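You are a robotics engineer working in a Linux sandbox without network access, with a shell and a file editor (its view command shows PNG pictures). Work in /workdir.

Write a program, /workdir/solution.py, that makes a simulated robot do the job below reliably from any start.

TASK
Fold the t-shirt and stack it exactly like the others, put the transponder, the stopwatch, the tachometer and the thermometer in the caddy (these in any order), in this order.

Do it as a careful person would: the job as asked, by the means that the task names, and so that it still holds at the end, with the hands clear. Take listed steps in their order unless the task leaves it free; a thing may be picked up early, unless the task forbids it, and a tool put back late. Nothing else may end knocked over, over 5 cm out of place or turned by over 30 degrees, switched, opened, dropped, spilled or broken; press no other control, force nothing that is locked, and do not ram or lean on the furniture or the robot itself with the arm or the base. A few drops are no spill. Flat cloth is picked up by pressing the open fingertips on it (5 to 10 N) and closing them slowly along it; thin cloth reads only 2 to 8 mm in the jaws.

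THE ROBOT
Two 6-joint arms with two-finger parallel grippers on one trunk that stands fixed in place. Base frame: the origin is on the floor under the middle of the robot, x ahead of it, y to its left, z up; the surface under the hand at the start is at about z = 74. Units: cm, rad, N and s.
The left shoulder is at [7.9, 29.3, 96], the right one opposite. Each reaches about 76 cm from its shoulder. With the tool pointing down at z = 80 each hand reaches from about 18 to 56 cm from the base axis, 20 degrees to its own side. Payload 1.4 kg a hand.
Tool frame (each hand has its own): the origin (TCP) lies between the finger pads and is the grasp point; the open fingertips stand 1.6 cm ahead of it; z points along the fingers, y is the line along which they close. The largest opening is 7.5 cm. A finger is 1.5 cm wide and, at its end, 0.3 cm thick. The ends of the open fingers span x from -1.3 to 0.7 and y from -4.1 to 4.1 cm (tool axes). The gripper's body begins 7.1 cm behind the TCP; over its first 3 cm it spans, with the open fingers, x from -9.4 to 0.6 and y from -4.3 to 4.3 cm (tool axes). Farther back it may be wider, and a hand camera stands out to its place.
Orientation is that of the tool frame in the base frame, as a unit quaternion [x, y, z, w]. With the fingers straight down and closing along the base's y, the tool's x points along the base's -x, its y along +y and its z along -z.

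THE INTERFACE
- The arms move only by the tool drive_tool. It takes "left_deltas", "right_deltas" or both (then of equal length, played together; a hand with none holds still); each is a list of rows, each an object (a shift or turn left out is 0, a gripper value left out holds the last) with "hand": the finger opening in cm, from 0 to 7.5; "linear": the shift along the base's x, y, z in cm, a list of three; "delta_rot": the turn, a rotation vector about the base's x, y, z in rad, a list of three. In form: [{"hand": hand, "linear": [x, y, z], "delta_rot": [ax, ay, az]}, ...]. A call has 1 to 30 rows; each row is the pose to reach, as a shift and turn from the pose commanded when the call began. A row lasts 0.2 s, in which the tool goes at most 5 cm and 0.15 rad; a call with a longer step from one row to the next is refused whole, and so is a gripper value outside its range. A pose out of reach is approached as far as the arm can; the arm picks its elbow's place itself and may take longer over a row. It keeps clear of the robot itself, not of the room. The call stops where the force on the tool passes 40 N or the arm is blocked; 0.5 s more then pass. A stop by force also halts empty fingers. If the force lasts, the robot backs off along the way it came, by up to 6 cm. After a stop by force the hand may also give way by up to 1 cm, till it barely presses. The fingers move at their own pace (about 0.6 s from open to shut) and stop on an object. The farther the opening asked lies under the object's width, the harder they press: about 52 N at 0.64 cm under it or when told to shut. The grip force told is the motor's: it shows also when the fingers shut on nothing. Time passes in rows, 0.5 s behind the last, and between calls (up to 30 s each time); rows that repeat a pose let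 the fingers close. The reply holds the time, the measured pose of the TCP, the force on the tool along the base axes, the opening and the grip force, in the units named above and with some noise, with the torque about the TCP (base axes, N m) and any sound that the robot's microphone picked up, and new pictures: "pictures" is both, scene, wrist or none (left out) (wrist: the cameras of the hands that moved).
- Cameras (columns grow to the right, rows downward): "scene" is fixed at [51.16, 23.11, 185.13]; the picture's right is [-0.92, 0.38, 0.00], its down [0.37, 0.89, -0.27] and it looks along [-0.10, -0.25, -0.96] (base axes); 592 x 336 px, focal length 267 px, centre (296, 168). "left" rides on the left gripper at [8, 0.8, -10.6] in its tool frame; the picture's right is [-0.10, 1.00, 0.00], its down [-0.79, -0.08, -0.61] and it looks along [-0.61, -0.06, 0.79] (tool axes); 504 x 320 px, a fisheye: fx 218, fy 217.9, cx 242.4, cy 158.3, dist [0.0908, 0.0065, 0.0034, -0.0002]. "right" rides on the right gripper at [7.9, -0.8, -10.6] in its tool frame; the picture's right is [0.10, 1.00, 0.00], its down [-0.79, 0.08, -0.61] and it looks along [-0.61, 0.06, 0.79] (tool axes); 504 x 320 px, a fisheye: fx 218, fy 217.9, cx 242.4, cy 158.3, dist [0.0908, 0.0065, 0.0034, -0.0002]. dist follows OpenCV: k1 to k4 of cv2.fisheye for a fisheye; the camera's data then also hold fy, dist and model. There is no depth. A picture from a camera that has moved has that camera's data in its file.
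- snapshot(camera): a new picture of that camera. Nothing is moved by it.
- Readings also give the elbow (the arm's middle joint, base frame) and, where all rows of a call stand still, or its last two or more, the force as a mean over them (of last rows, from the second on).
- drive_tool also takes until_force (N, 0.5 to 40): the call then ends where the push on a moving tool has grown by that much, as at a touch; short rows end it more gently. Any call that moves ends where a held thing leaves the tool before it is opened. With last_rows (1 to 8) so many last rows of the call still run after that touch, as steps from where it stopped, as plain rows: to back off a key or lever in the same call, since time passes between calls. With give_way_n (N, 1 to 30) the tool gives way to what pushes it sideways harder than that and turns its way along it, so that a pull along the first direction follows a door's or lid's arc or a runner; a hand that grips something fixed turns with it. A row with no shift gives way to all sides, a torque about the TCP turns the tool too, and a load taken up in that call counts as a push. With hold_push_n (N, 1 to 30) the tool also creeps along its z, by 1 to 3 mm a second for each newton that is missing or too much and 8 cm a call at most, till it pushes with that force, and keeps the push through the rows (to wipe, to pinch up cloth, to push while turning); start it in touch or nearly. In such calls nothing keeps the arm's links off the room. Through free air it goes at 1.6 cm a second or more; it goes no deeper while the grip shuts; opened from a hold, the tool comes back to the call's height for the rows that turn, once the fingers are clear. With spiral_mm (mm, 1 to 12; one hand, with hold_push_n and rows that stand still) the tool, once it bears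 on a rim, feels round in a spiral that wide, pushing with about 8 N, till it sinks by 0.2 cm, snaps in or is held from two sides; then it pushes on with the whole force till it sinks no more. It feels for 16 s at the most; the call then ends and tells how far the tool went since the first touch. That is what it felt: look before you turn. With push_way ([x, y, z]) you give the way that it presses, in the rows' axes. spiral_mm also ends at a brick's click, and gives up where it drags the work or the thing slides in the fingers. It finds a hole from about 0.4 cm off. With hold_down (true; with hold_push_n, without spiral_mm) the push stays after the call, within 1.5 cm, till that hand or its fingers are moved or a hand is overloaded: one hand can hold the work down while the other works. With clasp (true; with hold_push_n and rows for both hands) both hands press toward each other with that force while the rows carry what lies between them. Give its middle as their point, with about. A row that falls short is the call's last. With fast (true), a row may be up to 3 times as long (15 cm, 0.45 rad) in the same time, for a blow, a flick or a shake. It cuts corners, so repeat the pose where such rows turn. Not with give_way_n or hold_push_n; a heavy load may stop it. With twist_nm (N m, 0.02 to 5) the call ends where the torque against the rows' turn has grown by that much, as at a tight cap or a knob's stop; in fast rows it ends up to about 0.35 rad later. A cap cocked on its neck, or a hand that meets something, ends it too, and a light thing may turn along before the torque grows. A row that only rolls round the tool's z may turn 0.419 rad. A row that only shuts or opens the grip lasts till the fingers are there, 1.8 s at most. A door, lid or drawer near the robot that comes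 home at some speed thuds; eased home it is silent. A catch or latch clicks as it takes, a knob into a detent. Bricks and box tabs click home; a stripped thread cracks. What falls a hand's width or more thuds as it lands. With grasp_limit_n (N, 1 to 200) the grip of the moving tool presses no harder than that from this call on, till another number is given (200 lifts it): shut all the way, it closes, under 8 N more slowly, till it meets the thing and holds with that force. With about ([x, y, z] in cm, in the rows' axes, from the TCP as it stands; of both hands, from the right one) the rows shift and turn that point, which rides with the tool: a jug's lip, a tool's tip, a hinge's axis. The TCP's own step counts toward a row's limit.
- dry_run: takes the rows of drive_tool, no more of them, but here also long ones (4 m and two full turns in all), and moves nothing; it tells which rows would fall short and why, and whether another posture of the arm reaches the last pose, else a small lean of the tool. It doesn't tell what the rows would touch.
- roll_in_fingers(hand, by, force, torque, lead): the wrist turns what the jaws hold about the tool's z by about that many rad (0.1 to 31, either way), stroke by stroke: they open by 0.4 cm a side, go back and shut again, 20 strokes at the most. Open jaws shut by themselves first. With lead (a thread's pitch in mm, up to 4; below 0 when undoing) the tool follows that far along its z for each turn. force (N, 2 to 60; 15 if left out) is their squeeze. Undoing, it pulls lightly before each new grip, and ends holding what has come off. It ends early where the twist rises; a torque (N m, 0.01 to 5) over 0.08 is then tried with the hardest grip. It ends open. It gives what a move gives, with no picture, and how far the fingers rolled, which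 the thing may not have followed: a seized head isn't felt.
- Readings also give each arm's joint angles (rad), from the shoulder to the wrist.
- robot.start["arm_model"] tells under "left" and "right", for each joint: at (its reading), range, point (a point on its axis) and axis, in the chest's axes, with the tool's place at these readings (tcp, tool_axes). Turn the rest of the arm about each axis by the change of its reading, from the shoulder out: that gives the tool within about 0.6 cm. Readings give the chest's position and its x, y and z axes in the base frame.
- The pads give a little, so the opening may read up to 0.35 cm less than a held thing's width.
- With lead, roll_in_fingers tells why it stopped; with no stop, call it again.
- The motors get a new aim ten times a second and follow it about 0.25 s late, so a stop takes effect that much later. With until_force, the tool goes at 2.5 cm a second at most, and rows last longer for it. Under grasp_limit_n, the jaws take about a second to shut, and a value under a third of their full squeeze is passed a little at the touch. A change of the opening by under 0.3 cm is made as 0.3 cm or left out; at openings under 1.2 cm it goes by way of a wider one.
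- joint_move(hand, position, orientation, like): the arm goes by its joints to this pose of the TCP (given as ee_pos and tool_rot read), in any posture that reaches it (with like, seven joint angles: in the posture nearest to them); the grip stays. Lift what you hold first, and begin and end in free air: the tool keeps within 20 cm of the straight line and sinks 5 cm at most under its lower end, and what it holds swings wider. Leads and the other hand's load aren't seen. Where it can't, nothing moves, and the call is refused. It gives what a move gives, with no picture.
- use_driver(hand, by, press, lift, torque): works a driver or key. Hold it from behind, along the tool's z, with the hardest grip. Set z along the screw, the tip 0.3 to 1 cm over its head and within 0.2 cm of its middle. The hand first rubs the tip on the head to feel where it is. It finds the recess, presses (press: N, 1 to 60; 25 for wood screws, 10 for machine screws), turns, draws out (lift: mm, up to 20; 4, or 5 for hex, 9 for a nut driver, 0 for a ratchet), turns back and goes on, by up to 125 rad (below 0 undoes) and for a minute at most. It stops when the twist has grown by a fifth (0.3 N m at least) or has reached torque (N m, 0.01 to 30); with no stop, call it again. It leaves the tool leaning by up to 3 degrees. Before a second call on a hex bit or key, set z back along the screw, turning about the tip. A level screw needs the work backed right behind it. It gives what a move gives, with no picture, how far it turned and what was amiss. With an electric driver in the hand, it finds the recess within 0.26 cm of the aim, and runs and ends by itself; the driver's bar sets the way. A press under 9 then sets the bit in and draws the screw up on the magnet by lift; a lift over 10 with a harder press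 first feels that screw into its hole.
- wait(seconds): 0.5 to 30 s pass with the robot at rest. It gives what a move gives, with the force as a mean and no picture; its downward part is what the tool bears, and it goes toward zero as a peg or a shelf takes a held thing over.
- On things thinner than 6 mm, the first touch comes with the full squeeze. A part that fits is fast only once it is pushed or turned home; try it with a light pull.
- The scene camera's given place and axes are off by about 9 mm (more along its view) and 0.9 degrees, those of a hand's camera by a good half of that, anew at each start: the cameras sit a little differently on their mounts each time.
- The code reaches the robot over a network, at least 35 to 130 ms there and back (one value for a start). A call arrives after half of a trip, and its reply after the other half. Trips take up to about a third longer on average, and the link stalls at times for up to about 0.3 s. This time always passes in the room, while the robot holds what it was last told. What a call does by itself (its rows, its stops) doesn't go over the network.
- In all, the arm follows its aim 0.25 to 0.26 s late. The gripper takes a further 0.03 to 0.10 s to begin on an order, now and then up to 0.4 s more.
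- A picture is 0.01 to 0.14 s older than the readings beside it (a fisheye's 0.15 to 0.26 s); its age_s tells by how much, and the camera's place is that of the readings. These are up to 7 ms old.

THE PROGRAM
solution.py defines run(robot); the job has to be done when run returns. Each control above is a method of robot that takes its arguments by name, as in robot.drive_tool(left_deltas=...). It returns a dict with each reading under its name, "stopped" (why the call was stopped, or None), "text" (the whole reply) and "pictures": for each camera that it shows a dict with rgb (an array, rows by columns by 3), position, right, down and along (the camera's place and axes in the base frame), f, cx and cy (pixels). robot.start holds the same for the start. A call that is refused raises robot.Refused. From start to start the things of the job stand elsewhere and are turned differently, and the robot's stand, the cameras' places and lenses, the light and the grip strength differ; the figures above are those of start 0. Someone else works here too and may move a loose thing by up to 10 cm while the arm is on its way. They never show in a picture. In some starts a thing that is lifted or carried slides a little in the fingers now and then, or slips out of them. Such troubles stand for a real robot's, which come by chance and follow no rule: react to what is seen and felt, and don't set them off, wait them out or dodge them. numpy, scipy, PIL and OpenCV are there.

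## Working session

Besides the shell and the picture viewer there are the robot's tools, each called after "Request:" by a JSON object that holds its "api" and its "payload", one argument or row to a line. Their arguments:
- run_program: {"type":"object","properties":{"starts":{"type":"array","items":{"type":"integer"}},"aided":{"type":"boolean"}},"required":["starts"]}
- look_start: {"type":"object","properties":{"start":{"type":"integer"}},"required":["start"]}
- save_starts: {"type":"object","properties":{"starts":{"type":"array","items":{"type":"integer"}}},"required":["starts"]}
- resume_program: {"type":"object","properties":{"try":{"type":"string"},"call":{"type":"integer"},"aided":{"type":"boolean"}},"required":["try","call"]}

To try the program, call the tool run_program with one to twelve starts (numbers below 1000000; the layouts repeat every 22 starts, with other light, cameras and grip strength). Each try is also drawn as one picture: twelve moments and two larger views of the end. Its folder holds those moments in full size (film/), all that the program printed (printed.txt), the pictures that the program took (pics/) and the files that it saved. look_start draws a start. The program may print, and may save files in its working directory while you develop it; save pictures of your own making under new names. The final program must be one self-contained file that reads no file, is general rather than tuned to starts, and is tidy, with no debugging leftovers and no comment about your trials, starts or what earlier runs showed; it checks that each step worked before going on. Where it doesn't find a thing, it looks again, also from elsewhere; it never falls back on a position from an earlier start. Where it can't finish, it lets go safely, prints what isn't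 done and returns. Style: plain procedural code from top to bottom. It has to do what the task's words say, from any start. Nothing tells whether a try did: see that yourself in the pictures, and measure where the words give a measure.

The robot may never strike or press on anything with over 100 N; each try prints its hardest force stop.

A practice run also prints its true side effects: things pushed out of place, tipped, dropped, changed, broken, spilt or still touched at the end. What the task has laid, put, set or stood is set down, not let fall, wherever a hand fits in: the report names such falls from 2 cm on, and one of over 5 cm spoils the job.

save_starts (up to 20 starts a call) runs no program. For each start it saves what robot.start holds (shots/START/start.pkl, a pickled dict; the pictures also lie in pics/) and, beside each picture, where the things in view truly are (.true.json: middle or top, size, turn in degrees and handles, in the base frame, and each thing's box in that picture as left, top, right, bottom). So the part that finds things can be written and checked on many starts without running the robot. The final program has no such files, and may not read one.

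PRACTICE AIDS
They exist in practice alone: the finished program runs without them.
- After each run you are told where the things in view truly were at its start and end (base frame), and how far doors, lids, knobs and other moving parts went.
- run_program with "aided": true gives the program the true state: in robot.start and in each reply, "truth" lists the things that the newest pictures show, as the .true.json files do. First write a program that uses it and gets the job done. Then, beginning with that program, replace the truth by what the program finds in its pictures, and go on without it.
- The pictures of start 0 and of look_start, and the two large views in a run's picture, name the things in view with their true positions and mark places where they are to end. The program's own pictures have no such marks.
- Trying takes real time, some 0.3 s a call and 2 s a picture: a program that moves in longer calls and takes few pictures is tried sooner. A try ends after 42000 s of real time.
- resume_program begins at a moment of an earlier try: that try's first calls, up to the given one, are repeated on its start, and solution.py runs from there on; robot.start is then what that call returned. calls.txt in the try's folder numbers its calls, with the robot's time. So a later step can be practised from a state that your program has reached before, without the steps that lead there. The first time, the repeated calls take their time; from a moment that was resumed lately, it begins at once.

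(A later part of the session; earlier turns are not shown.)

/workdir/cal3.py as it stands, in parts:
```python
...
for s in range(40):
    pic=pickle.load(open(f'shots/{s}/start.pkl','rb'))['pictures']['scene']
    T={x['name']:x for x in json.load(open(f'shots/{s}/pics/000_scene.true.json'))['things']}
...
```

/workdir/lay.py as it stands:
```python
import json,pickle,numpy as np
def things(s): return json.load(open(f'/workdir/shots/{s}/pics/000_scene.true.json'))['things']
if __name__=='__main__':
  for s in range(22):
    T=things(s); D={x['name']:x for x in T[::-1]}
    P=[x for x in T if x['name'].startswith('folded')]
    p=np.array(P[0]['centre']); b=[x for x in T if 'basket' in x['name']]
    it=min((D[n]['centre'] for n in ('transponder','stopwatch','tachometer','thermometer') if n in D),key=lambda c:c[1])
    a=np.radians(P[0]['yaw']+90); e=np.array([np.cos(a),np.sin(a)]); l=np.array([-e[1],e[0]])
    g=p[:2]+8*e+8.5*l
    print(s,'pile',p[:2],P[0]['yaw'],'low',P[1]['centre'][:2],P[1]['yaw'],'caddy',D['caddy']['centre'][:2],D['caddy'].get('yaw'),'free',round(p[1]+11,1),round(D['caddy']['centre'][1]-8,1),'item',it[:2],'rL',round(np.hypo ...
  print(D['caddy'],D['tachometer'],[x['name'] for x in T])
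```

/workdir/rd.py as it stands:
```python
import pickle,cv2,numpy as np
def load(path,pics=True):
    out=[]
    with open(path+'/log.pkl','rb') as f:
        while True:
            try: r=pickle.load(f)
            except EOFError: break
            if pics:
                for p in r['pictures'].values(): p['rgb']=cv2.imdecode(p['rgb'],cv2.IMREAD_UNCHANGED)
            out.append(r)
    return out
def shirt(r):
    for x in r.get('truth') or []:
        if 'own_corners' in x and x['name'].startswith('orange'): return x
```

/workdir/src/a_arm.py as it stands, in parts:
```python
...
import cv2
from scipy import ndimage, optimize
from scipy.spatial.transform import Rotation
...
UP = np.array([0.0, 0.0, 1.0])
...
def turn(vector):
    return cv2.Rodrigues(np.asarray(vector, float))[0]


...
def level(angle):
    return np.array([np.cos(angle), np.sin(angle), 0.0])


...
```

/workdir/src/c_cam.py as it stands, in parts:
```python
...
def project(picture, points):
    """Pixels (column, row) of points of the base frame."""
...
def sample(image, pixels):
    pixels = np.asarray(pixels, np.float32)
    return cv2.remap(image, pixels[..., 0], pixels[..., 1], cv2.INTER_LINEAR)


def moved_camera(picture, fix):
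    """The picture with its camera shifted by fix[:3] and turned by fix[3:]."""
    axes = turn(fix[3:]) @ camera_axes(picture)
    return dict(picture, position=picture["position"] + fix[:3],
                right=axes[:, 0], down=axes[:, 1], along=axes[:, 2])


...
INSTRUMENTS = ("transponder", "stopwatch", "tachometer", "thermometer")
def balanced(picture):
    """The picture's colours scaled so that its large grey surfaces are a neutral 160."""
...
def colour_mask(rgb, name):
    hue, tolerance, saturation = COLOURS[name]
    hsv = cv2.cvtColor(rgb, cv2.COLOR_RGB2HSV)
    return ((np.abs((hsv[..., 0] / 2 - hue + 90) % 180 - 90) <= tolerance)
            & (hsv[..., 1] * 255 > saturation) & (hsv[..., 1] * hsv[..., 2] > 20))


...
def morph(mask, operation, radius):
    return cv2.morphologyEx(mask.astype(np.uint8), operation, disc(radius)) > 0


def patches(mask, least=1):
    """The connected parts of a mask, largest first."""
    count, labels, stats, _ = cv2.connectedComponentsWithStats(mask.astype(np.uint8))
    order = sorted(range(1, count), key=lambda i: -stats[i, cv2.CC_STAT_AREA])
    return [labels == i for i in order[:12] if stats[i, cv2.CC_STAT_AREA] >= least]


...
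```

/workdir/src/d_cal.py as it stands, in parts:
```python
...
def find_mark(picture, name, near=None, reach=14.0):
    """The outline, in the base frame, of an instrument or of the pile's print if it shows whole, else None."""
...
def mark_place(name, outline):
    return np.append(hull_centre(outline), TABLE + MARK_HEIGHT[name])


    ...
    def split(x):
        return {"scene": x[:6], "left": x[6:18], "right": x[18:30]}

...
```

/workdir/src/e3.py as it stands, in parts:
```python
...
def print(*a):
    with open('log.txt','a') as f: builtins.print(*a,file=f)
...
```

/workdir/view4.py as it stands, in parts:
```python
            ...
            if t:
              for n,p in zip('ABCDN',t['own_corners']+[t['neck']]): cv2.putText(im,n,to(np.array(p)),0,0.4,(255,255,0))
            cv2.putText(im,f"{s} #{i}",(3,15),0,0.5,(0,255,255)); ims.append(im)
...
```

```bash
cd /workdir; cat view5.py | head -20; python3 view5.py 008 3 420 2:4l,6l,8l; grep -h -c "tip \[" runs/00[678]_start*/log.txt | tr '\n' ' '; echo; grep -h -A1 "^tip" runs/00[678]_start*/log.txt | grep take_lowest | grep -o "g[0-9.]*/[0-9]*" | tr '\n' ' '; grep -h LENGTH runs/008_start*/log.txt | tr '\n' ' '; cut -c1-170 runs/008_start10/log.txt | grep -v take_picture | head -30
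```

```text
from rd import *
import sys
# view5.py run cols width start:n+cam ...   (cam l r s)
ims=[];L={};W=int(sys.argv[3])
for a in sys.argv[4:]:
    s,b=a.split(':'); log=L.get(s) or L.setdefault(s,load(f'runs/{sys.argv[1]}_start{s}'))
    for x in b.split(','):
        p=log[int(x[:-1])]['pictures'].get(dict(l='left',r='right',s='scene')[x[-1]])
        if p is None: print('none',s,x); continue
        im=cv2.resize(p['rgb'][:,:,::-1],(W,int(W*.635))); cv2.putText(im,f"{s}:{x}",(3,15),0,0.5,(0,255,255)); ims.append(im)
c=int(sys.argv[2]); ims+=[0*ims[0]]*(-len(ims)%c)
cv2.imwrite('v/s.png',np.vstack([np.hstack(ims[i:i+c]) for i in range(0,len(ims),c)]))
0 0 0 0 0 0 4 5 5 4 4 4 4 5 2 4 3 3 1 1 4 2 3 1 1 1 1 1 1 1 
g0.3/21 g3.15/59 g3.18/58 g1.77/59 g2.48/52 g0.0/41 g0.32/13 g0.24/57 g2.27/53 g0.24/7 g0.0/50 g3.06/54 g3.21/54 g2.25/52 g0.24/14 g0.37/59 g3.23/59 g3.22/58 g3.32/59 g0.45/6 g3.26/60 g3.21/60 g0.35/18 g0.36/22 g0.26/26 g3.3/59 g0.35/54 g0.24/54 g0.32/22 g0.28/49 g0.07/10 g0.23/54 g1.57/31 g3.19/54 g0.2/15 g1.88/50 g7.02/0 g0.35/58 g3.14/58 g0.16/57 g0.16/58 g0.2/50 g0.2/50 g0.75/10 g3.12/52 g0.28/52 g0.12/1 g0.65/21 g0.36/20 g0.0/44 g0.0/44 g0.1/12 g0.29/8 g0.0/46 g0.39/60 g0.0/46 g0.0/46 g0.0/46 g0.26/14 g3.18/58 g0.26/15 g3.2/54 g0.32/10 g0.31/50 g0.38/46 LENGTH 52.2 LENGTH 40.3 LENGTH 37.1 LENGTH 52.5 LENGTH 40.5 LENGTH 51.8 LENGTH 51.6 LENGTH 46.3 LENGTH 55.4 LENGTH 53.7 LENGTH 50.7 LENGTH 45.8 VARIANT sideways 0 gap 5.5 hemhalf 7
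#1 t=1.2 real=3 go L[ 26.1  27.  103. ] F[2 1 2] g7.5/0 
plan {'right': (array([45. ,  6.1, 74. ]), 1.74)} {'right': [0.17, 0.3]}
#2 t=4.9 real=239 go/grab/pinch R[45.6  6.6 76.6] F[-6 -6  7] g0.48/57 
#3 t=9.1 real=527 go L[ 32.   20.9 103. ] F[1 0 1] g7.5/0 R[ 50.4  14.5 133. ] F[-1 -2 -2] g0.45/57 
#5 t=10.6 real=603 go/take_lowest_point L[ 38.3  14.6 111.4] F[-1  1 -1] g6.99/0 
#7 t=11.8 real=665 go/take_lowest_point L[ 38.3  14.6 103.5] F[ 1 -1  2] g6.99/0 
tip [49.4 11.1 94.8] target [49.9 11.9 96.5] misfit 0.39 A[ 54.   11.9 114.7] B[ 56.8  13.2 122.4] C[ 52.3  13.6 131.6] D[49.3 12.8 93.4] N[ 59.2  16.3 109.8] top 135.8 o
#9 t=14.6 real=822 go/take_lowest_point L[49.7 12.1 96.6] F[-1  0 -1] g0.0/44 
#10 t=16.3 real=910 go/take_lowest_point L[ 32.5  20.8 103.1] F[ 1 -2  3] g6.99/0 
#12 t=17.8 real=970 go/take_lowest_point L[ 38.8  16.8 110.6] F[-2  2 -2] g6.99/0 
#14 t=19.0 real=1018 go/take_lowest_point L[ 39.   16.8 103.2] F[0 0 0] g6.99/0 
tip [50.2 10.5 94.8] target [50.8 11.3 97.1] misfit 0.67 A[ 54.2  11.9 114.7] B[ 56.9  13.3 122.4] C[ 52.2  13.6 131.6] D[50.1 12.3 93. ] N[ 59.2  16.4 109.8] top 135.9 o
#16 t=22.1 real=1130 go/take_lowest_point L[50.8 11.3 97.3] F[-2  0 -1] g0.0/44 
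#17 t=23.8 real=1190 go/take_lowest_point L[ 32.3  21.1 103. ] F[ 0 -2  1] g6.97/0 
#19 t=25.3 real=1237 go/take_lowest_point L[ 38.3  15.6 111. ] F[-2  1 -3] g6.97/0 
#21 t=26.5 real=1277 go/take_lowest_point L[ 38.4  15.4 103.1] F[3 0 1] g6.97/0 
tip [51.7 10.2 94.1] target [52.2 10.8 97.1] misfit 0.56 A[ 54.1  11.9 114.8] B[ 56.9  13.3 122.5] C[ 52.2  13.6 131.6] D[50.2 12.3 92.9] N[ 59.   16.3 109.8] top 135.9 o
#23 t=33.6 real=1489 go/take_lowest_point L[52.  10.9 96.9] F[-1  0 -1] g0.1/12 
LENGTH 37.1
#24 t=38.6 real=1641 go/hand_over L[ 50.2  14.5 133.3] F[1 0 1] g0.1/11 R[ 36.9   1.1 102.9] F[2 1 1] g6.96/0 
#26 t=40.1 real=1674 go/take_lowest_point R[46.7  1.8 97.4] F[-2  0 -1] g6.96/0 
#28 t=41.3 real=1697 go/take_lowest_point R[47.1  1.9 89.8] F[0 2 1] g6.96/0 
tip [52.6 10.4 80.1] target [53.  10.3 81.8] misfit 0.31 A[57.1 16.3 99.4] B[48.7  6.8 80.8] C[54.5 10.4 82.9] D[ 52.1  14.6 130. ] N[ 50.4  18.1 104.9] top 134.3 open 0.
#30 t=48.3 real=1828 go/take_lowest_point R[53.  10.4 82.1] F[0 0 1] g0.29/8 
LENGTH 52.5
#31 t=49.9 real=1857 go L[ 50.   32.9 124.1] F[2 0 0] g0.1/11 R[49.6 -4.6 90.7] F[ 2  3 -1] g0.29/8 
#32 t=52.6 real=1905 go/stretch L[ 47.5  39.5 113.1] F[3 1 2] g0.08/10 R[ 46.9 -11.6 113.1] F[ 0  0 -1] g0.29/8 
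span 51.5 lag 0.3
#33 t=53.6 real=1921 go/stretch L[ 47.3  40.6 113.1] F[ 2 -2  1] g0.08/10 R[ 47.  -12.7 113.1] F[1 2 2] g0.29/8 
```

View /workdir/v/s.png

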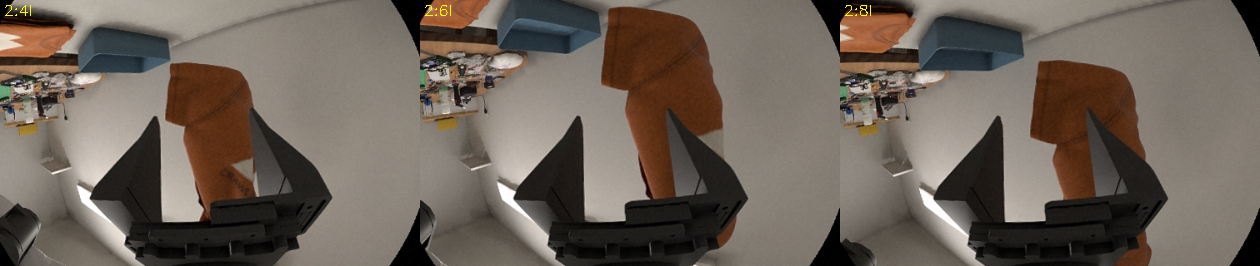

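```bash
cd /workdir; cat > ds.py <<'E'
# dataset of laid states: scene pictures with a fix from the true places of items
import glob,re,pickle,sys
from rd import *
ns={}
exec(''.join(open(f'/workdir/src/{f}.py').read() for f in ('a_arm','b_move','c_cam','d_cal')),ns); globals().update({k:v for k,v in ns.items() if not k.startswith('__')})
def truefix(pics,truth):
    T={x['name']:x for x in truth[::-1]}; P=[];U=[]
    pl=T['folded club t-shirt']; a=np.radians(pl['yaw']+90)
    marks={n:np.r_[T[n]['centre'][:2],74+MARK_HEIGHT[n]] for n in INSTRUMENTS if n in T and n!='tachometer'}
    marks['print']=np.r_[pl['centre'][:2],78]-5.3*level(a)
    for p in pics:
        for n,m in marks.items():
            o=find_mark(p,n,m,6)
            if o is not None: P.append(m);U.append(project(p,mark_place(n,o)))
    if not P: return np.zeros(6)
    f=lambda x:np.r_[x[:3]/.7,x[3:]/.01,((project(moved_camera(pics[0],x),P)-U)/.7).ravel()]
    return optimize.least_squares(f,np.zeros(6),loss='soft_l1').x
if __name__=='__main__':
  out=[]
  for d in sorted(glob.glob('runs/00[78]_start*'),key=lambda d:(d[5:8],int(d.split('start')[1]))):
    L=load(d); R=[r for r in L if 'scene' in r['pictures']]
    fix=truefix([r['pictures']['scene'] for r in R[:1]+[r for r in R if 'look' in r['who']][:1]],L[0]['truth'])
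    pile=[x for x in L[0]['truth'] if x['name'].startswith('folded')][0]
    for r in R:
        t=shirt(r)
        if t and t['top_z']<86 and r['n']>0 and r['left_ee_pos'][1]>24 and r['right_ee_pos'][1]<-24:
            out.append(dict(tag=f"{d[6:8]}.{d.split('start')[1]}#{r['n']}",pic=moved_camera(r['pictures']['scene'],fix),truth=t,pile=pile,all=L[0]['truth']))
  pickle.dump(out,open('v/ds.pkl','wb')); print([o['tag'] for o in out])
E
python3 ds.py; cat > tpl.py <<'E'
from ds import *
D={o['tag']:o for o in pickle.load(open('v/ds.pkl','rb'))}
ims=[]
for tag in ('08.10#38','08.7#15','08.3#16','08.9#17','08.1#23','08.0#14'):
    o=D[tag]; k=10; c=np.round(np.array(o['truth']['centre'][:2])/5)*5
    xs=c[0]+30-np.arange(600)/k; ys=c[1]+30-np.arange(600)/k
    g=np.stack(np.broadcast_arrays(xs[:,None],ys[None],74.3),-1)
    im=cv2.remap(o['pic']['rgb'],*project(o['pic'],g).astype(np.float32).transpose(2,0,1),cv2.INTER_CUBIC)[:,:,::-1].copy()
    m=patches(colour_mask(sample(balanced(o['pic']),project(o['pic'],g)),'cloth'))[0]
    ct=max(cv2.findContours(m.astype(np.uint8),0,1)[0],key=len); ap=cv2.approxPolyDP(ct,6,True)[:,0]
    cv2.polylines(im,[ap],True,(0,255,0))
    for i,p in enumerate(ap): cv2.putText(im,str(i),tuple(map(int,p)),0,0.5,(255,0,0))
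    e=np.roll(ap,-1,0)-ap; a=np.degrees(np.arctan2(e[:,1],e[:,0]))
    print(tag,' '.join(f"{i}:[{(t+180)%360-180:.0f}] {l:.1f}" for i,(l,t) in enumerate(zip(np.linalg.norm(e,axis=1)/k,a-np.roll(a,1)))))
    ims.append(im)
cv2.imwrite('v/s.png',np.vstack([np.hstack(ims[:3]),np.hstack(ims[3:])]))
E
python3 tpl.py
```

```text
Traceback (most recent call last):
  File "/workdir/ds.py", line 26, in <module>
    if t and t['top_z']<86 and r['n']>0 and r['left_ee_pos'][1]>24 and r['right_ee_pos'][1]<-24:
                                            ~^^^^^^^^^^^^^^^
KeyError: 'left_ee_pos'
Traceback (most recent call last):
  File "/workdir/tpl.py", line 2, in <module>
    D={o['tag']:o for o in pickle.load(open('v/ds.pkl','rb'))}
                                       ~~~~^^^^^^^^^^^^^^^^^
FileNotFoundError: [Errno 2] No such file or directory: 'v/ds.pkl'
```

View /workdir/v/s.png

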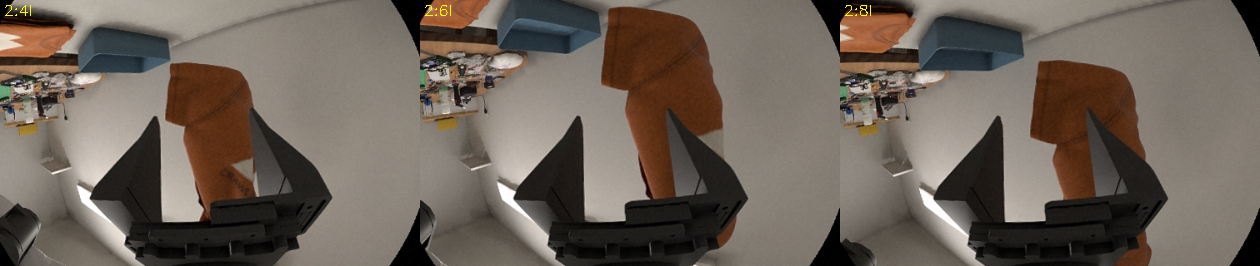

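```bash
cd /workdir; sed -i "s/ and r\['left_ee_pos'\]\[1\]>24 and r\['right_ee_pos'\]\[1\]<-24/ and r.get('left_ee_pos',[0,30])[1]>24 and r.get('right_ee_pos',[0,-30])[1]<-24/" ds.py; python3 ds.py; python3 tpl.py
```

```text
['07.7#1', '07.7#43', '07.7#52', '07.7#56', '07.8#1', '07.8#33', '07.8#42', '07.8#48', '07.9#1', '07.9#36', '07.11#41', '07.12#1', '07.12#47', '07.14#1', '07.14#48', '07.15#1', '07.16#1', '07.17#1', '07.17#40', '07.18#43', '07.19#49', '07.20#1', '08.0#14', '08.0#20', '08.1#14', '08.1#23', '08.1#29', '08.1#33', '08.1#37', '08.3#16', '08.4#14', '08.4#23', '08.5#17', '08.6#14', '08.6#20', '08.7#15', '08.7#23', '08.8#15', '08.8#22', '08.8#32', '08.8#40', '08.9#17', '08.10#38', '08.10#45', '08.11#21', '08.11#30', '08.11#35', '08.11#39', '08.11#43']
08.10#38 0:[-89] 13.1 1:[-13] 12.1 2:[-47] 22.6 3:[-11] 8.1 4:[-24] 4.4 5:[-49] 4.0 6:[-50] 3.6 7:[-61] 4.2 8:[35] 4.6 9:[27] 4.9 10:[12] 8.0 11:[6] 7.6 12:[41] 8.1 13:[-23] 5.7 14:[-133] 4.1 15:[11] 12.8 16:[-18] 9.2 17:[88] 3.9 18:[-62] 9.9
08.7#15 0:[-72] 13.1 1:[-11] 10.1 2:[30] 1.8 3:[73] 3.6 4:[-67] 9.3 5:[-62] 2.0 6:[-26] 9.2 7:[-9] 13.1 8:[-47] 4.2 9:[20] 3.4 10:[22] 5.0 11:[-45] 9.7 12:[-9] 7.6 13:[21] 4.4 14:[-48] 1.1 15:[-50] 2.9 16:[-53] 11.0 17:[33] 34.4 18:[-11] 5.7 19:[-47] 2.0
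08.3#16 0:[-38] 27.8 1:[98] 3.7 2:[-73] 7.8 3:[-65] 5.4 4:[-24] 9.0 5:[-13] 11.0 6:[-39] 3.9 7:[19] 9.3 8:[-27] 10.0 9:[-15] 4.9 10:[-35] 1.7 11:[72] 4.0 12:[-70] 1.5 13:[-49] 2.3 14:[-39] 10.2 15:[32] 24.7 16:[-4] 16.3 17:[-90] 1.4
08.9#17 0:[-79] 10.8 1:[-6] 17.0 2:[91] 3.6 3:[-59] 9.0 4:[-125] 10.9 5:[7] 26.0 6:[-7] 15.0 7:[-94] 3.0 8:[-30] 6.9 9:[-62] 3.9 10:[97] 17.6 11:[-10] 6.2 12:[-40] 2.1 13:[45] 2.3 14:[-72] 7.2 15:[-8] 13.6 16:[-8] 9.6
08.1#23 0:[-58] 30.8 1:[-87] 28.4 2:[89] 3.9 3:[-65] 8.3 4:[-47] 2.3 5:[-43] 9.0 6:[-9] 13.4 7:[-34] 5.7 8:[24] 5.4 9:[-43] 13.4 10:[-35] 12.3 11:[-59] 1.3 12:[-66] 3.5 13:[100] 23.2 14:[-28] 3.2
08.0#14 0:[-80] 8.6 1:[-51] 3.5 2:[93] 8.0 3:[-13] 4.6 4:[-20] 5.7 5:[-33] 4.6 6:[-75] 37.5 7:[73] 3.3 8:[-57] 5.4 9:[-70] 1.7 10:[-32] 5.1 11:[46] 3.5 12:[117] 8.0 13:[-166] 15.2 14:[-138] 5.1 15:[112] 12.2 16:[-42] 5.1 17:[26] 6.4 18:[-30] 9.1 19:[-9] 7.9 20:[-12] 7.2
```

View /workdir/v/s.png

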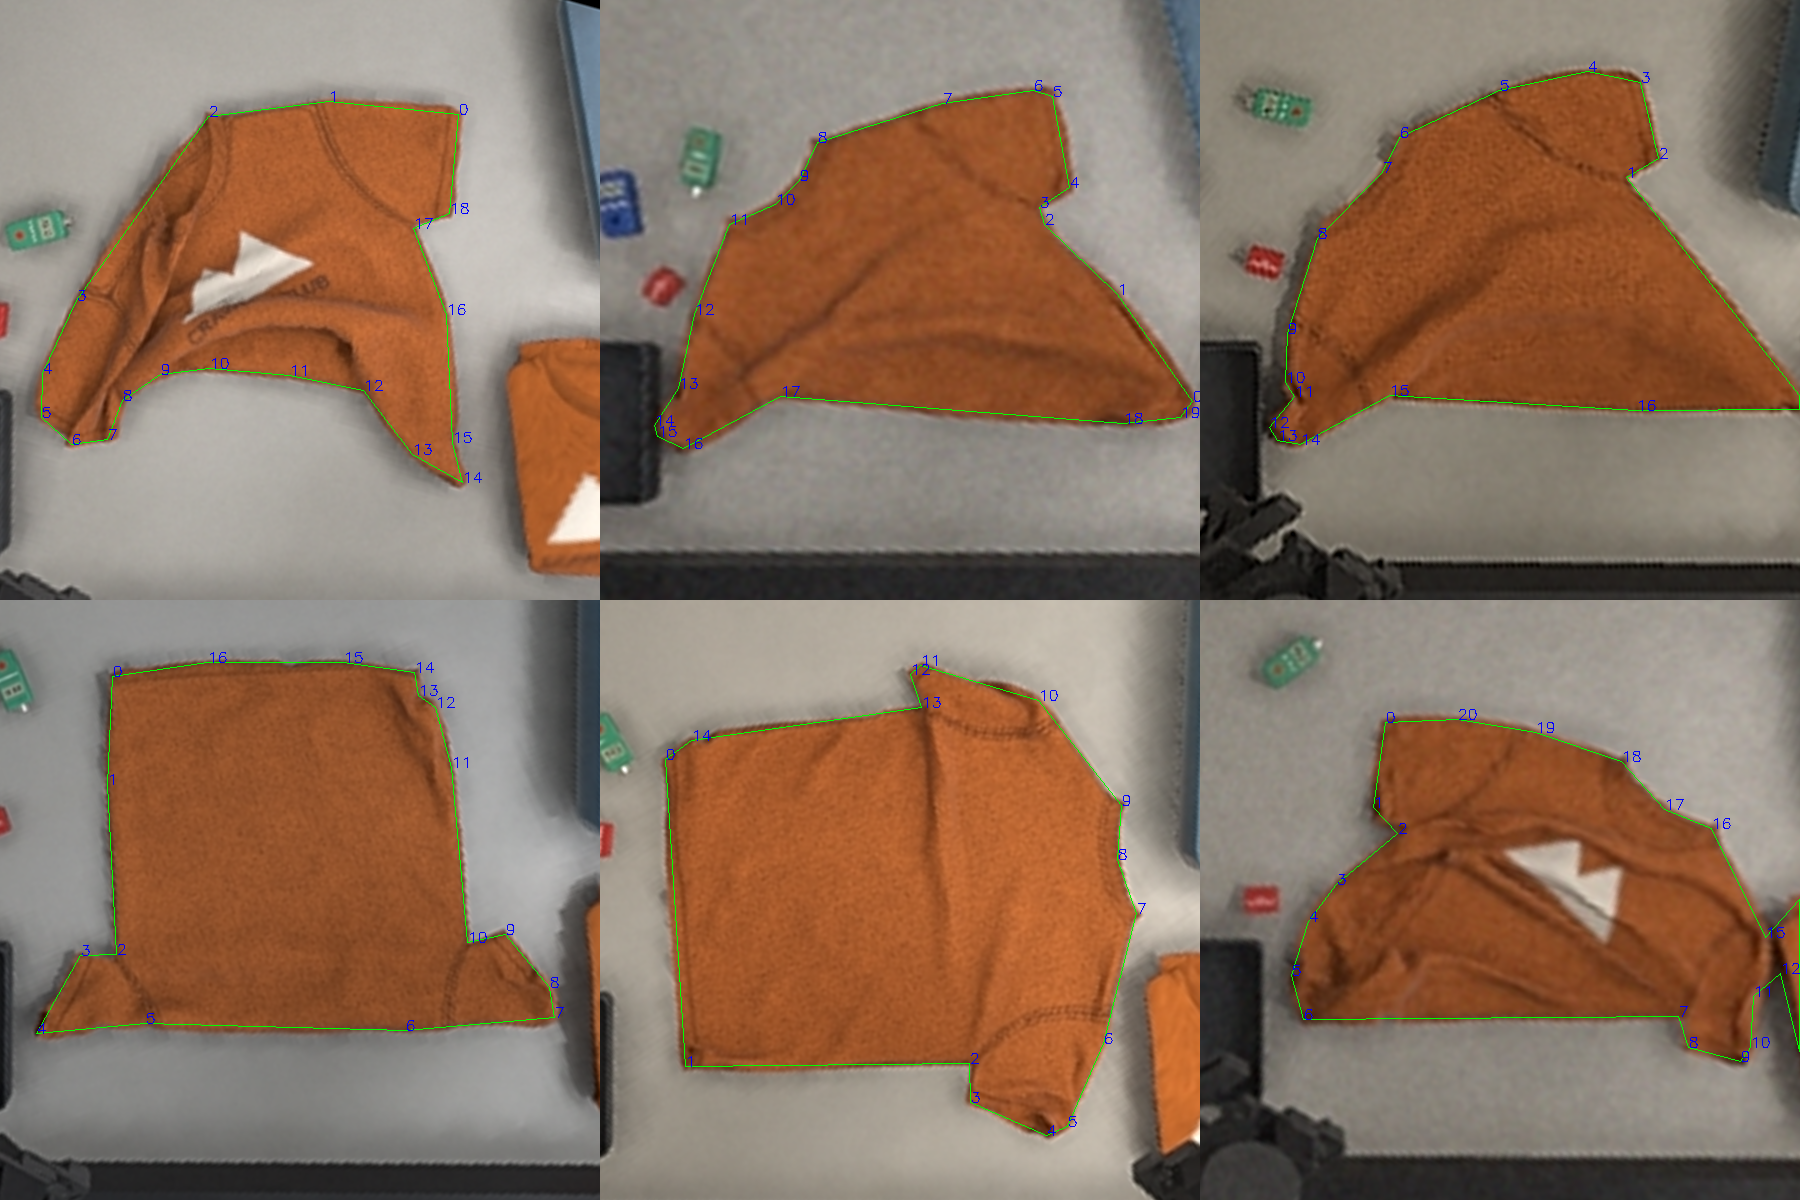

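```bash
cd /workdir; cat > src/g_shape.py <<'E'

# ---------------------------------------------------------------- the shirt's shape

CELL = 0.25
PLAN = np.stack(np.meshgrid(np.arange(12, 88, CELL), np.arange(-62, 62, CELL)), -1)
# The flat shirt: across from its middle line, and up from its hem.
HEM_CORNER, ARMPIT, CUFF_BOTTOM, CUFF_TOP = np.array([[15.9, 0], [17.5, 28], [21.3, 27.7], [26.4, 36]])
SHOULDER, NECK_SIDE, PRINT_MIDDLE = np.array([[15.5, 42.9], [5.7, 46.9], [0, 29]])
HALF_SHIRT = np.array([HEM_CORNER, ARMPIT, CUFF_BOTTOM, CUFF_TOP, SHOULDER, NECK_SIDE, [2, 45.6]])
SHIRT = np.vstack([HALF_SHIRT, HALF_SHIRT[::-1] * [-1, 1]])


def plan_view(picture, z):
    """The picture's colours on the cells of the plan, taken to lie at the height z."""
    return sample(balanced(picture), project(picture, np.dstack([PLAN, np.full(PLAN.shape[:2], z)])))


def cells(points):
    return np.clip(np.round((np.asarray(points)[..., :2] - PLAN[0, 0]) / CELL).astype(np.int32),
                   0, np.array(PLAN.shape[1::-1], np.int32) - 1)


def value_at(image, points):
    index = cells(points)
    return image[index[..., 1], index[..., 0]]


def covered(polygon):
    return cv2.fillPoly(np.zeros(PLAN.shape[:2], np.uint8), [cells(polygon)], 1) > 0


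def area_of(mask):
    return mask.sum() * CELL ** 2


def rim(polygon, spacing=0.7):
    """Evenly spaced points round a counterclockwise polygon, and their outward normals."""
    closed = np.vstack([polygon, polygon[:1]])
    run = np.append(0, np.cumsum(np.linalg.norm(np.diff(closed, axis=0), axis=1)))
    points = np.column_stack([np.interp(np.arange(0, run[-1], spacing), run, closed[:, i]) for i in (0, 1)])
    along = ndimage.gaussian_filter1d(points, 0.6 / spacing, axis=0, order=1, mode="wrap")
    return points, along[:, ::-1] * [1, -1] / np.maximum(np.linalg.norm(along, axis=1, keepdims=True), 1e-9)


def outline_of(mask):
    """The outer edge of a mask of the plan, counterclockwise."""
    contour = max(cv2.findContours(mask.astype(np.uint8), cv2.RETR_EXTERNAL, cv2.CHAIN_APPROX_NONE)[0], key=len)
    return ndimage.gaussian_filter1d(PLAN[0, 0] + CELL * contour[::-1, 0], 1.0, axis=0, mode="wrap")


def placed(frame, points):
    """Points given in a frame (x, y, angle), in the base frame."""
    return np.asarray(points, float) @ turn(frame[2] * UP)[:2, :2].T + frame[:2]


def seen_from(frame, points):
    return (np.asarray(points, float)[..., :2] - frame[:2]) @ turn(frame[2] * UP)[:2, :2]


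def refined(model, edge, frame, widths):
    """The frame moved till the model's rim lies on the edge, and how well each point of the rim agrees."""
    frame, tree = np.array(frame, float), spatial.cKDTree(np.hstack([edge[0], 2 * edge[1]]))
    for width in widths:
        points, normals = placed(frame, model[0]), placed(frame * [0, 0, 1], model[1])
        distance, nearest = tree.query(np.hstack([points, 2 * normals]))
        weight, arm = np.exp(-0.5 * (distance / width) ** 2), points - frame[:2]
        slope = np.column_stack([normals, arm[:, 0] * normals[:, 1] - arm[:, 1] * normals[:, 0]])
        frame += np.linalg.solve((slope.T * weight) @ slope + np.diag([0.1, 0.1, 10]),
                                 (slope.T * weight) @ ((edge[0][nearest] - points) * normals).sum(1))
    return frame, weight


def match_shirt(mask):
    """The frame in which the flat shirt best explains the cloth's edge, and how well each point of its rim agrees."""
    model, edge, guesses = rim(SHIRT), rim(outline_of(mask)), []
    for angle in np.arange(0, 2 * np.pi, 0.1):
        points, normals = (placed([0, 0, angle], part[::2]) for part in model)
        i, j = np.nonzero(normals @ edge[1].T > 0.94)
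        origins = np.clip(np.round((edge[0][j] - points[i]) / 1.5).astype(int) + 90, 0, 199)
        votes = cv2.blur(np.bincount(origins @ [200, 1], minlength=40000).reshape(200, 200).astype(np.float32), (3, 3))
        for _ in range(2):
            x, y = np.unravel_index(votes.argmax(), votes.shape)
            guesses.append((votes[x, y], 1.5 * (x - 90), 1.5 * (y - 90), angle))
            votes[max(x - 4, 0):x + 5, max(y - 4, 0):y + 5] = 0
    fits = [refined(model, edge, guess[1:], (3, 2, 1.5, 1.2, 1.2)) for guess in sorted(guesses)[-50:]]
    telling = 1 + 1.5 * (model[0][:, 1] > ARMPIT[1] - 4)
    return max(fits, key=lambda fit: fit[1] @ telling - 0.3 * area_of(mask & ~covered(placed(fit[0], SHIRT))))
E
sed -i 's/from scipy import ndimage, optimize/from scipy import ndimage, optimize, spatial/' src/a_arm.py
cat > mt.py <<'E'
from ds import *
import time
exec(open('src/g_shape.py').read())
D=[o for o in pickle.load(open('v/ds.pkl','rb')) if not o['tag'].endswith('#1')]
skip='08.1#29 08.1#33 08.1#37 08.8#32 08.8#40 08.11#35 08.11#39 08.11#43 07.7#56 07.8#48 08.4#23'.split()
ims=[]
for o in D:
    if o['tag'] in skip: continue
    rgb=plan_view(o['pic'],74.5); pl=o['pile']; fr=np.r_[pl['centre'][:2],np.radians(pl['yaw']+90)]
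    m=colour_mask(rgb,'cloth')&~covered(placed(fr,[[-16,-20],[15,-20],[15,11],[-16,11]]))
    m=ndimage.binary_fill_holes(patches(morph(m,cv2.MORPH_OPEN,1))[0])
    t=time.time(); f,w=match_shirt(m); dt=time.time()-t
    im=np.clip(rgb,0,255).astype(np.uint8)[:,:,::-1].copy(); P=rim(SHIRT)[0]
    for p,a in zip(cells(placed(f,P)),w): cv2.circle(im,tuple(map(int,p)),1,(int(255*(1-a)),int(255*a),0),-1)
    im=np.ascontiguousarray(im.transpose(1,0,2)[::-1,::-1][20:,90:-100]); to=lambda p:(int((62-p[1])*4-90),int((88-p[0])*4-20))
    for n,p in zip('ABCDN',o['truth']['own_corners']+[o['truth']['neck']]): cv2.putText(im,n,to(p),0,0.4,(255,255,0))
    cv2.putText(im,f"{o['tag']} m{w.sum()*.7:.0f} a{area_of(m):.0f} o{area_of(m&~covered(placed(f,SHIRT))):.0f}",(3,12),0,0.45,(0,255,255)); ims.append(im)
print(dt,area_of(covered(placed([45,-20,0],SHIRT))))
c=6; ims+=[0*ims[0]]*(-len(ims)%c)
cv2.imwrite('v/s.png',np.vstack([np.hstack(ims[i:i+c]) for i in range(0,len(ims),c)]))
E
python3 mt.py
```

```text
0.10321187973022461 1710.3125
```

View /workdir/v/s.png

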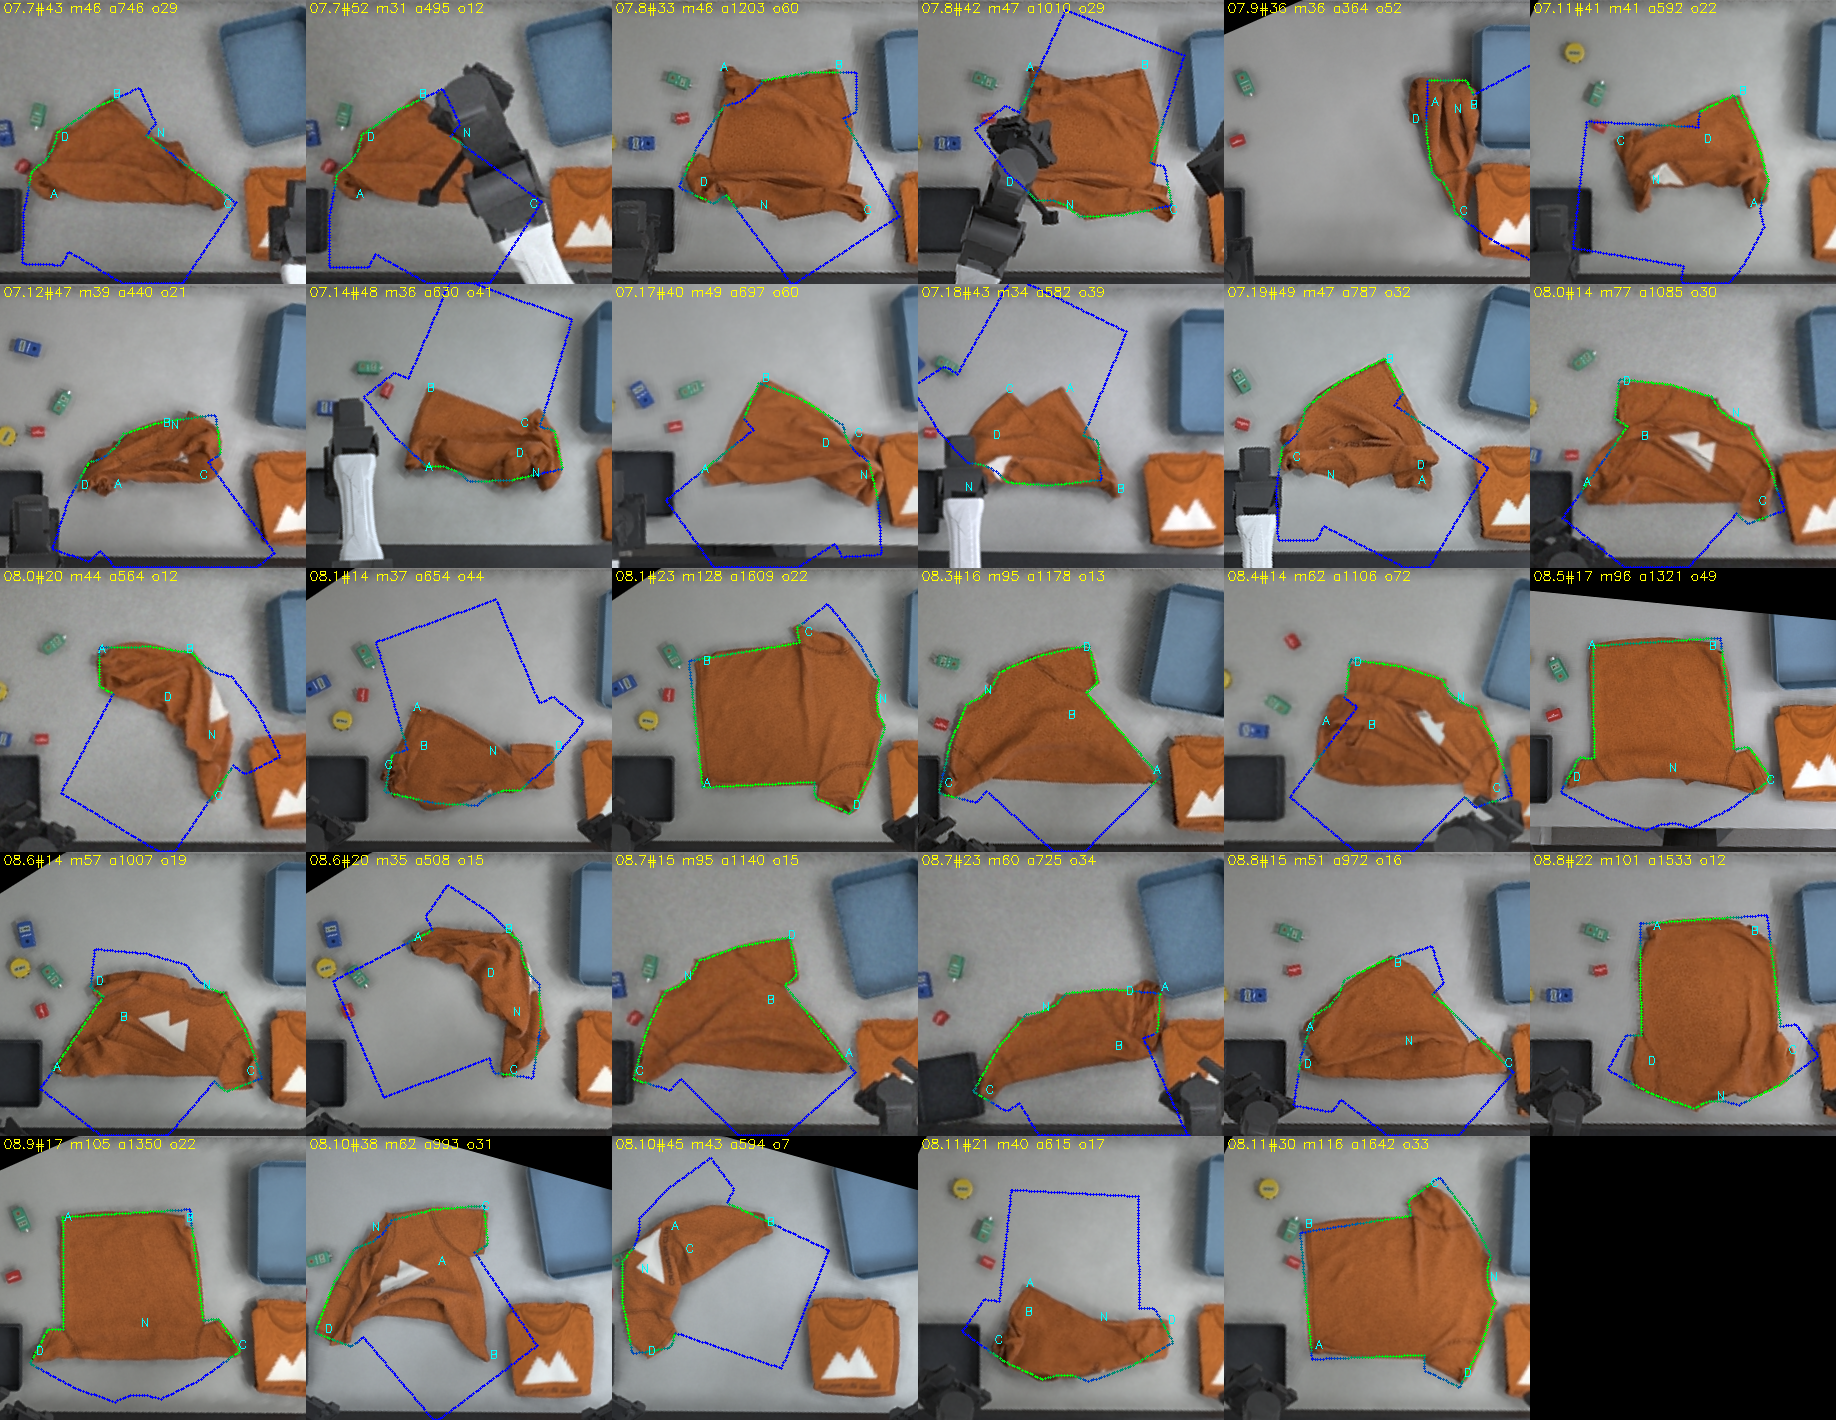

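```bash
cd /workdir; cat cal6.py; grep -n -i -B1 -A8 "calib\|survey" src/e4.py | head -50; cat > st.py <<'E'
from ds import *
from lay import things
exec(open('src/g_shape.py').read())
ims=[]
for s in range(22):
    p=pickle.load(open(f'shots/{s}/start.pkl','rb'))['pictures']['scene']
    im=np.clip(plan_view(p,75),0,255).astype(np.uint8)[:,:,::-1].transpose(1,0,2)[::-1,::-1]
    im=cv2.resize(im,None,fx=.72,fy=.72,interpolation=cv2.INTER_AREA); cv2.putText(im,str(s),(3,12),0,0.45,(0,255,255)); ims.append(im)
c=5; ims+=[0*ims[0]]*(-len(ims)%c)
cv2.imwrite('v/s.png',np.vstack([np.hstack(ims[i:i+c]) for i in range(0,len(ims),c)]))
E
python3 st.py
```

```text
exec(open('src/a_arm.py').read()+open('src/c_cam.py').read()+open('src/d_cal.py').read())
from rd import *
import sys,time
np.set_printoptions(suppress=True,precision=1,linewidth=190)
def tagged(r,cam):
    p=r['pictures'][cam]
    if cam=='scene': return p
    t=(np.array(r[cam+'_ee_pos']),Rotation.from_quat(r[cam+'_tool_rot']).as_matrix())
    return dict(p,side=cam,tool=t,joints=joints_for(cam,*t)[0])
if __name__=='__main__':
 for s in (7,8,9,11,12,14,15,16,17,18,19,20):
    log=load(f'runs/007_start{s}'); T={x['name']:x for x in log[0]['truth'][::-1]}
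    pics=[tagged(r,c) for r in log[1:5] for c in r['pictures']]
    sc=[log[0]['pictures']['scene'],log[1]['pictures']['scene']]; pics.append(sc[0])
    marks={}
    for p in sc:
        for n in MARK_HEIGHT:
            o=find_mark(p,n)
            if o is not None: marks[n]=(mark_place(n,o),p)
    out=f"{s} {len(marks)}"
    for TCP_PRIOR in (0.4,):
        t=time.time(); fx=calibrate(pics,{n:m[0] for n,m in marks.items()}) if TCP_PRIOR else dict(scene=np.zeros(6))
        out+=' |'
        for n in ('transponder','stopwatch','print'):
            if n not in marks: continue
            P=T['folded club t-shirt']; a=np.radians(P['turn']+90 if 'turn' in P else [v for k,v in P.items() if 'deg' in k or 'yaw' in k][0]+90)
            tr=np.array(T[n]['centre']) if n!='print' else np.array(P['centre'])-5.3*level(a)
            out+=f" {(mark_place(n,find_mark(corrected(marks[n][1],fx['scene']),n))-tr)[:2]}"
    print(out,round(time.time()-t,1))
```

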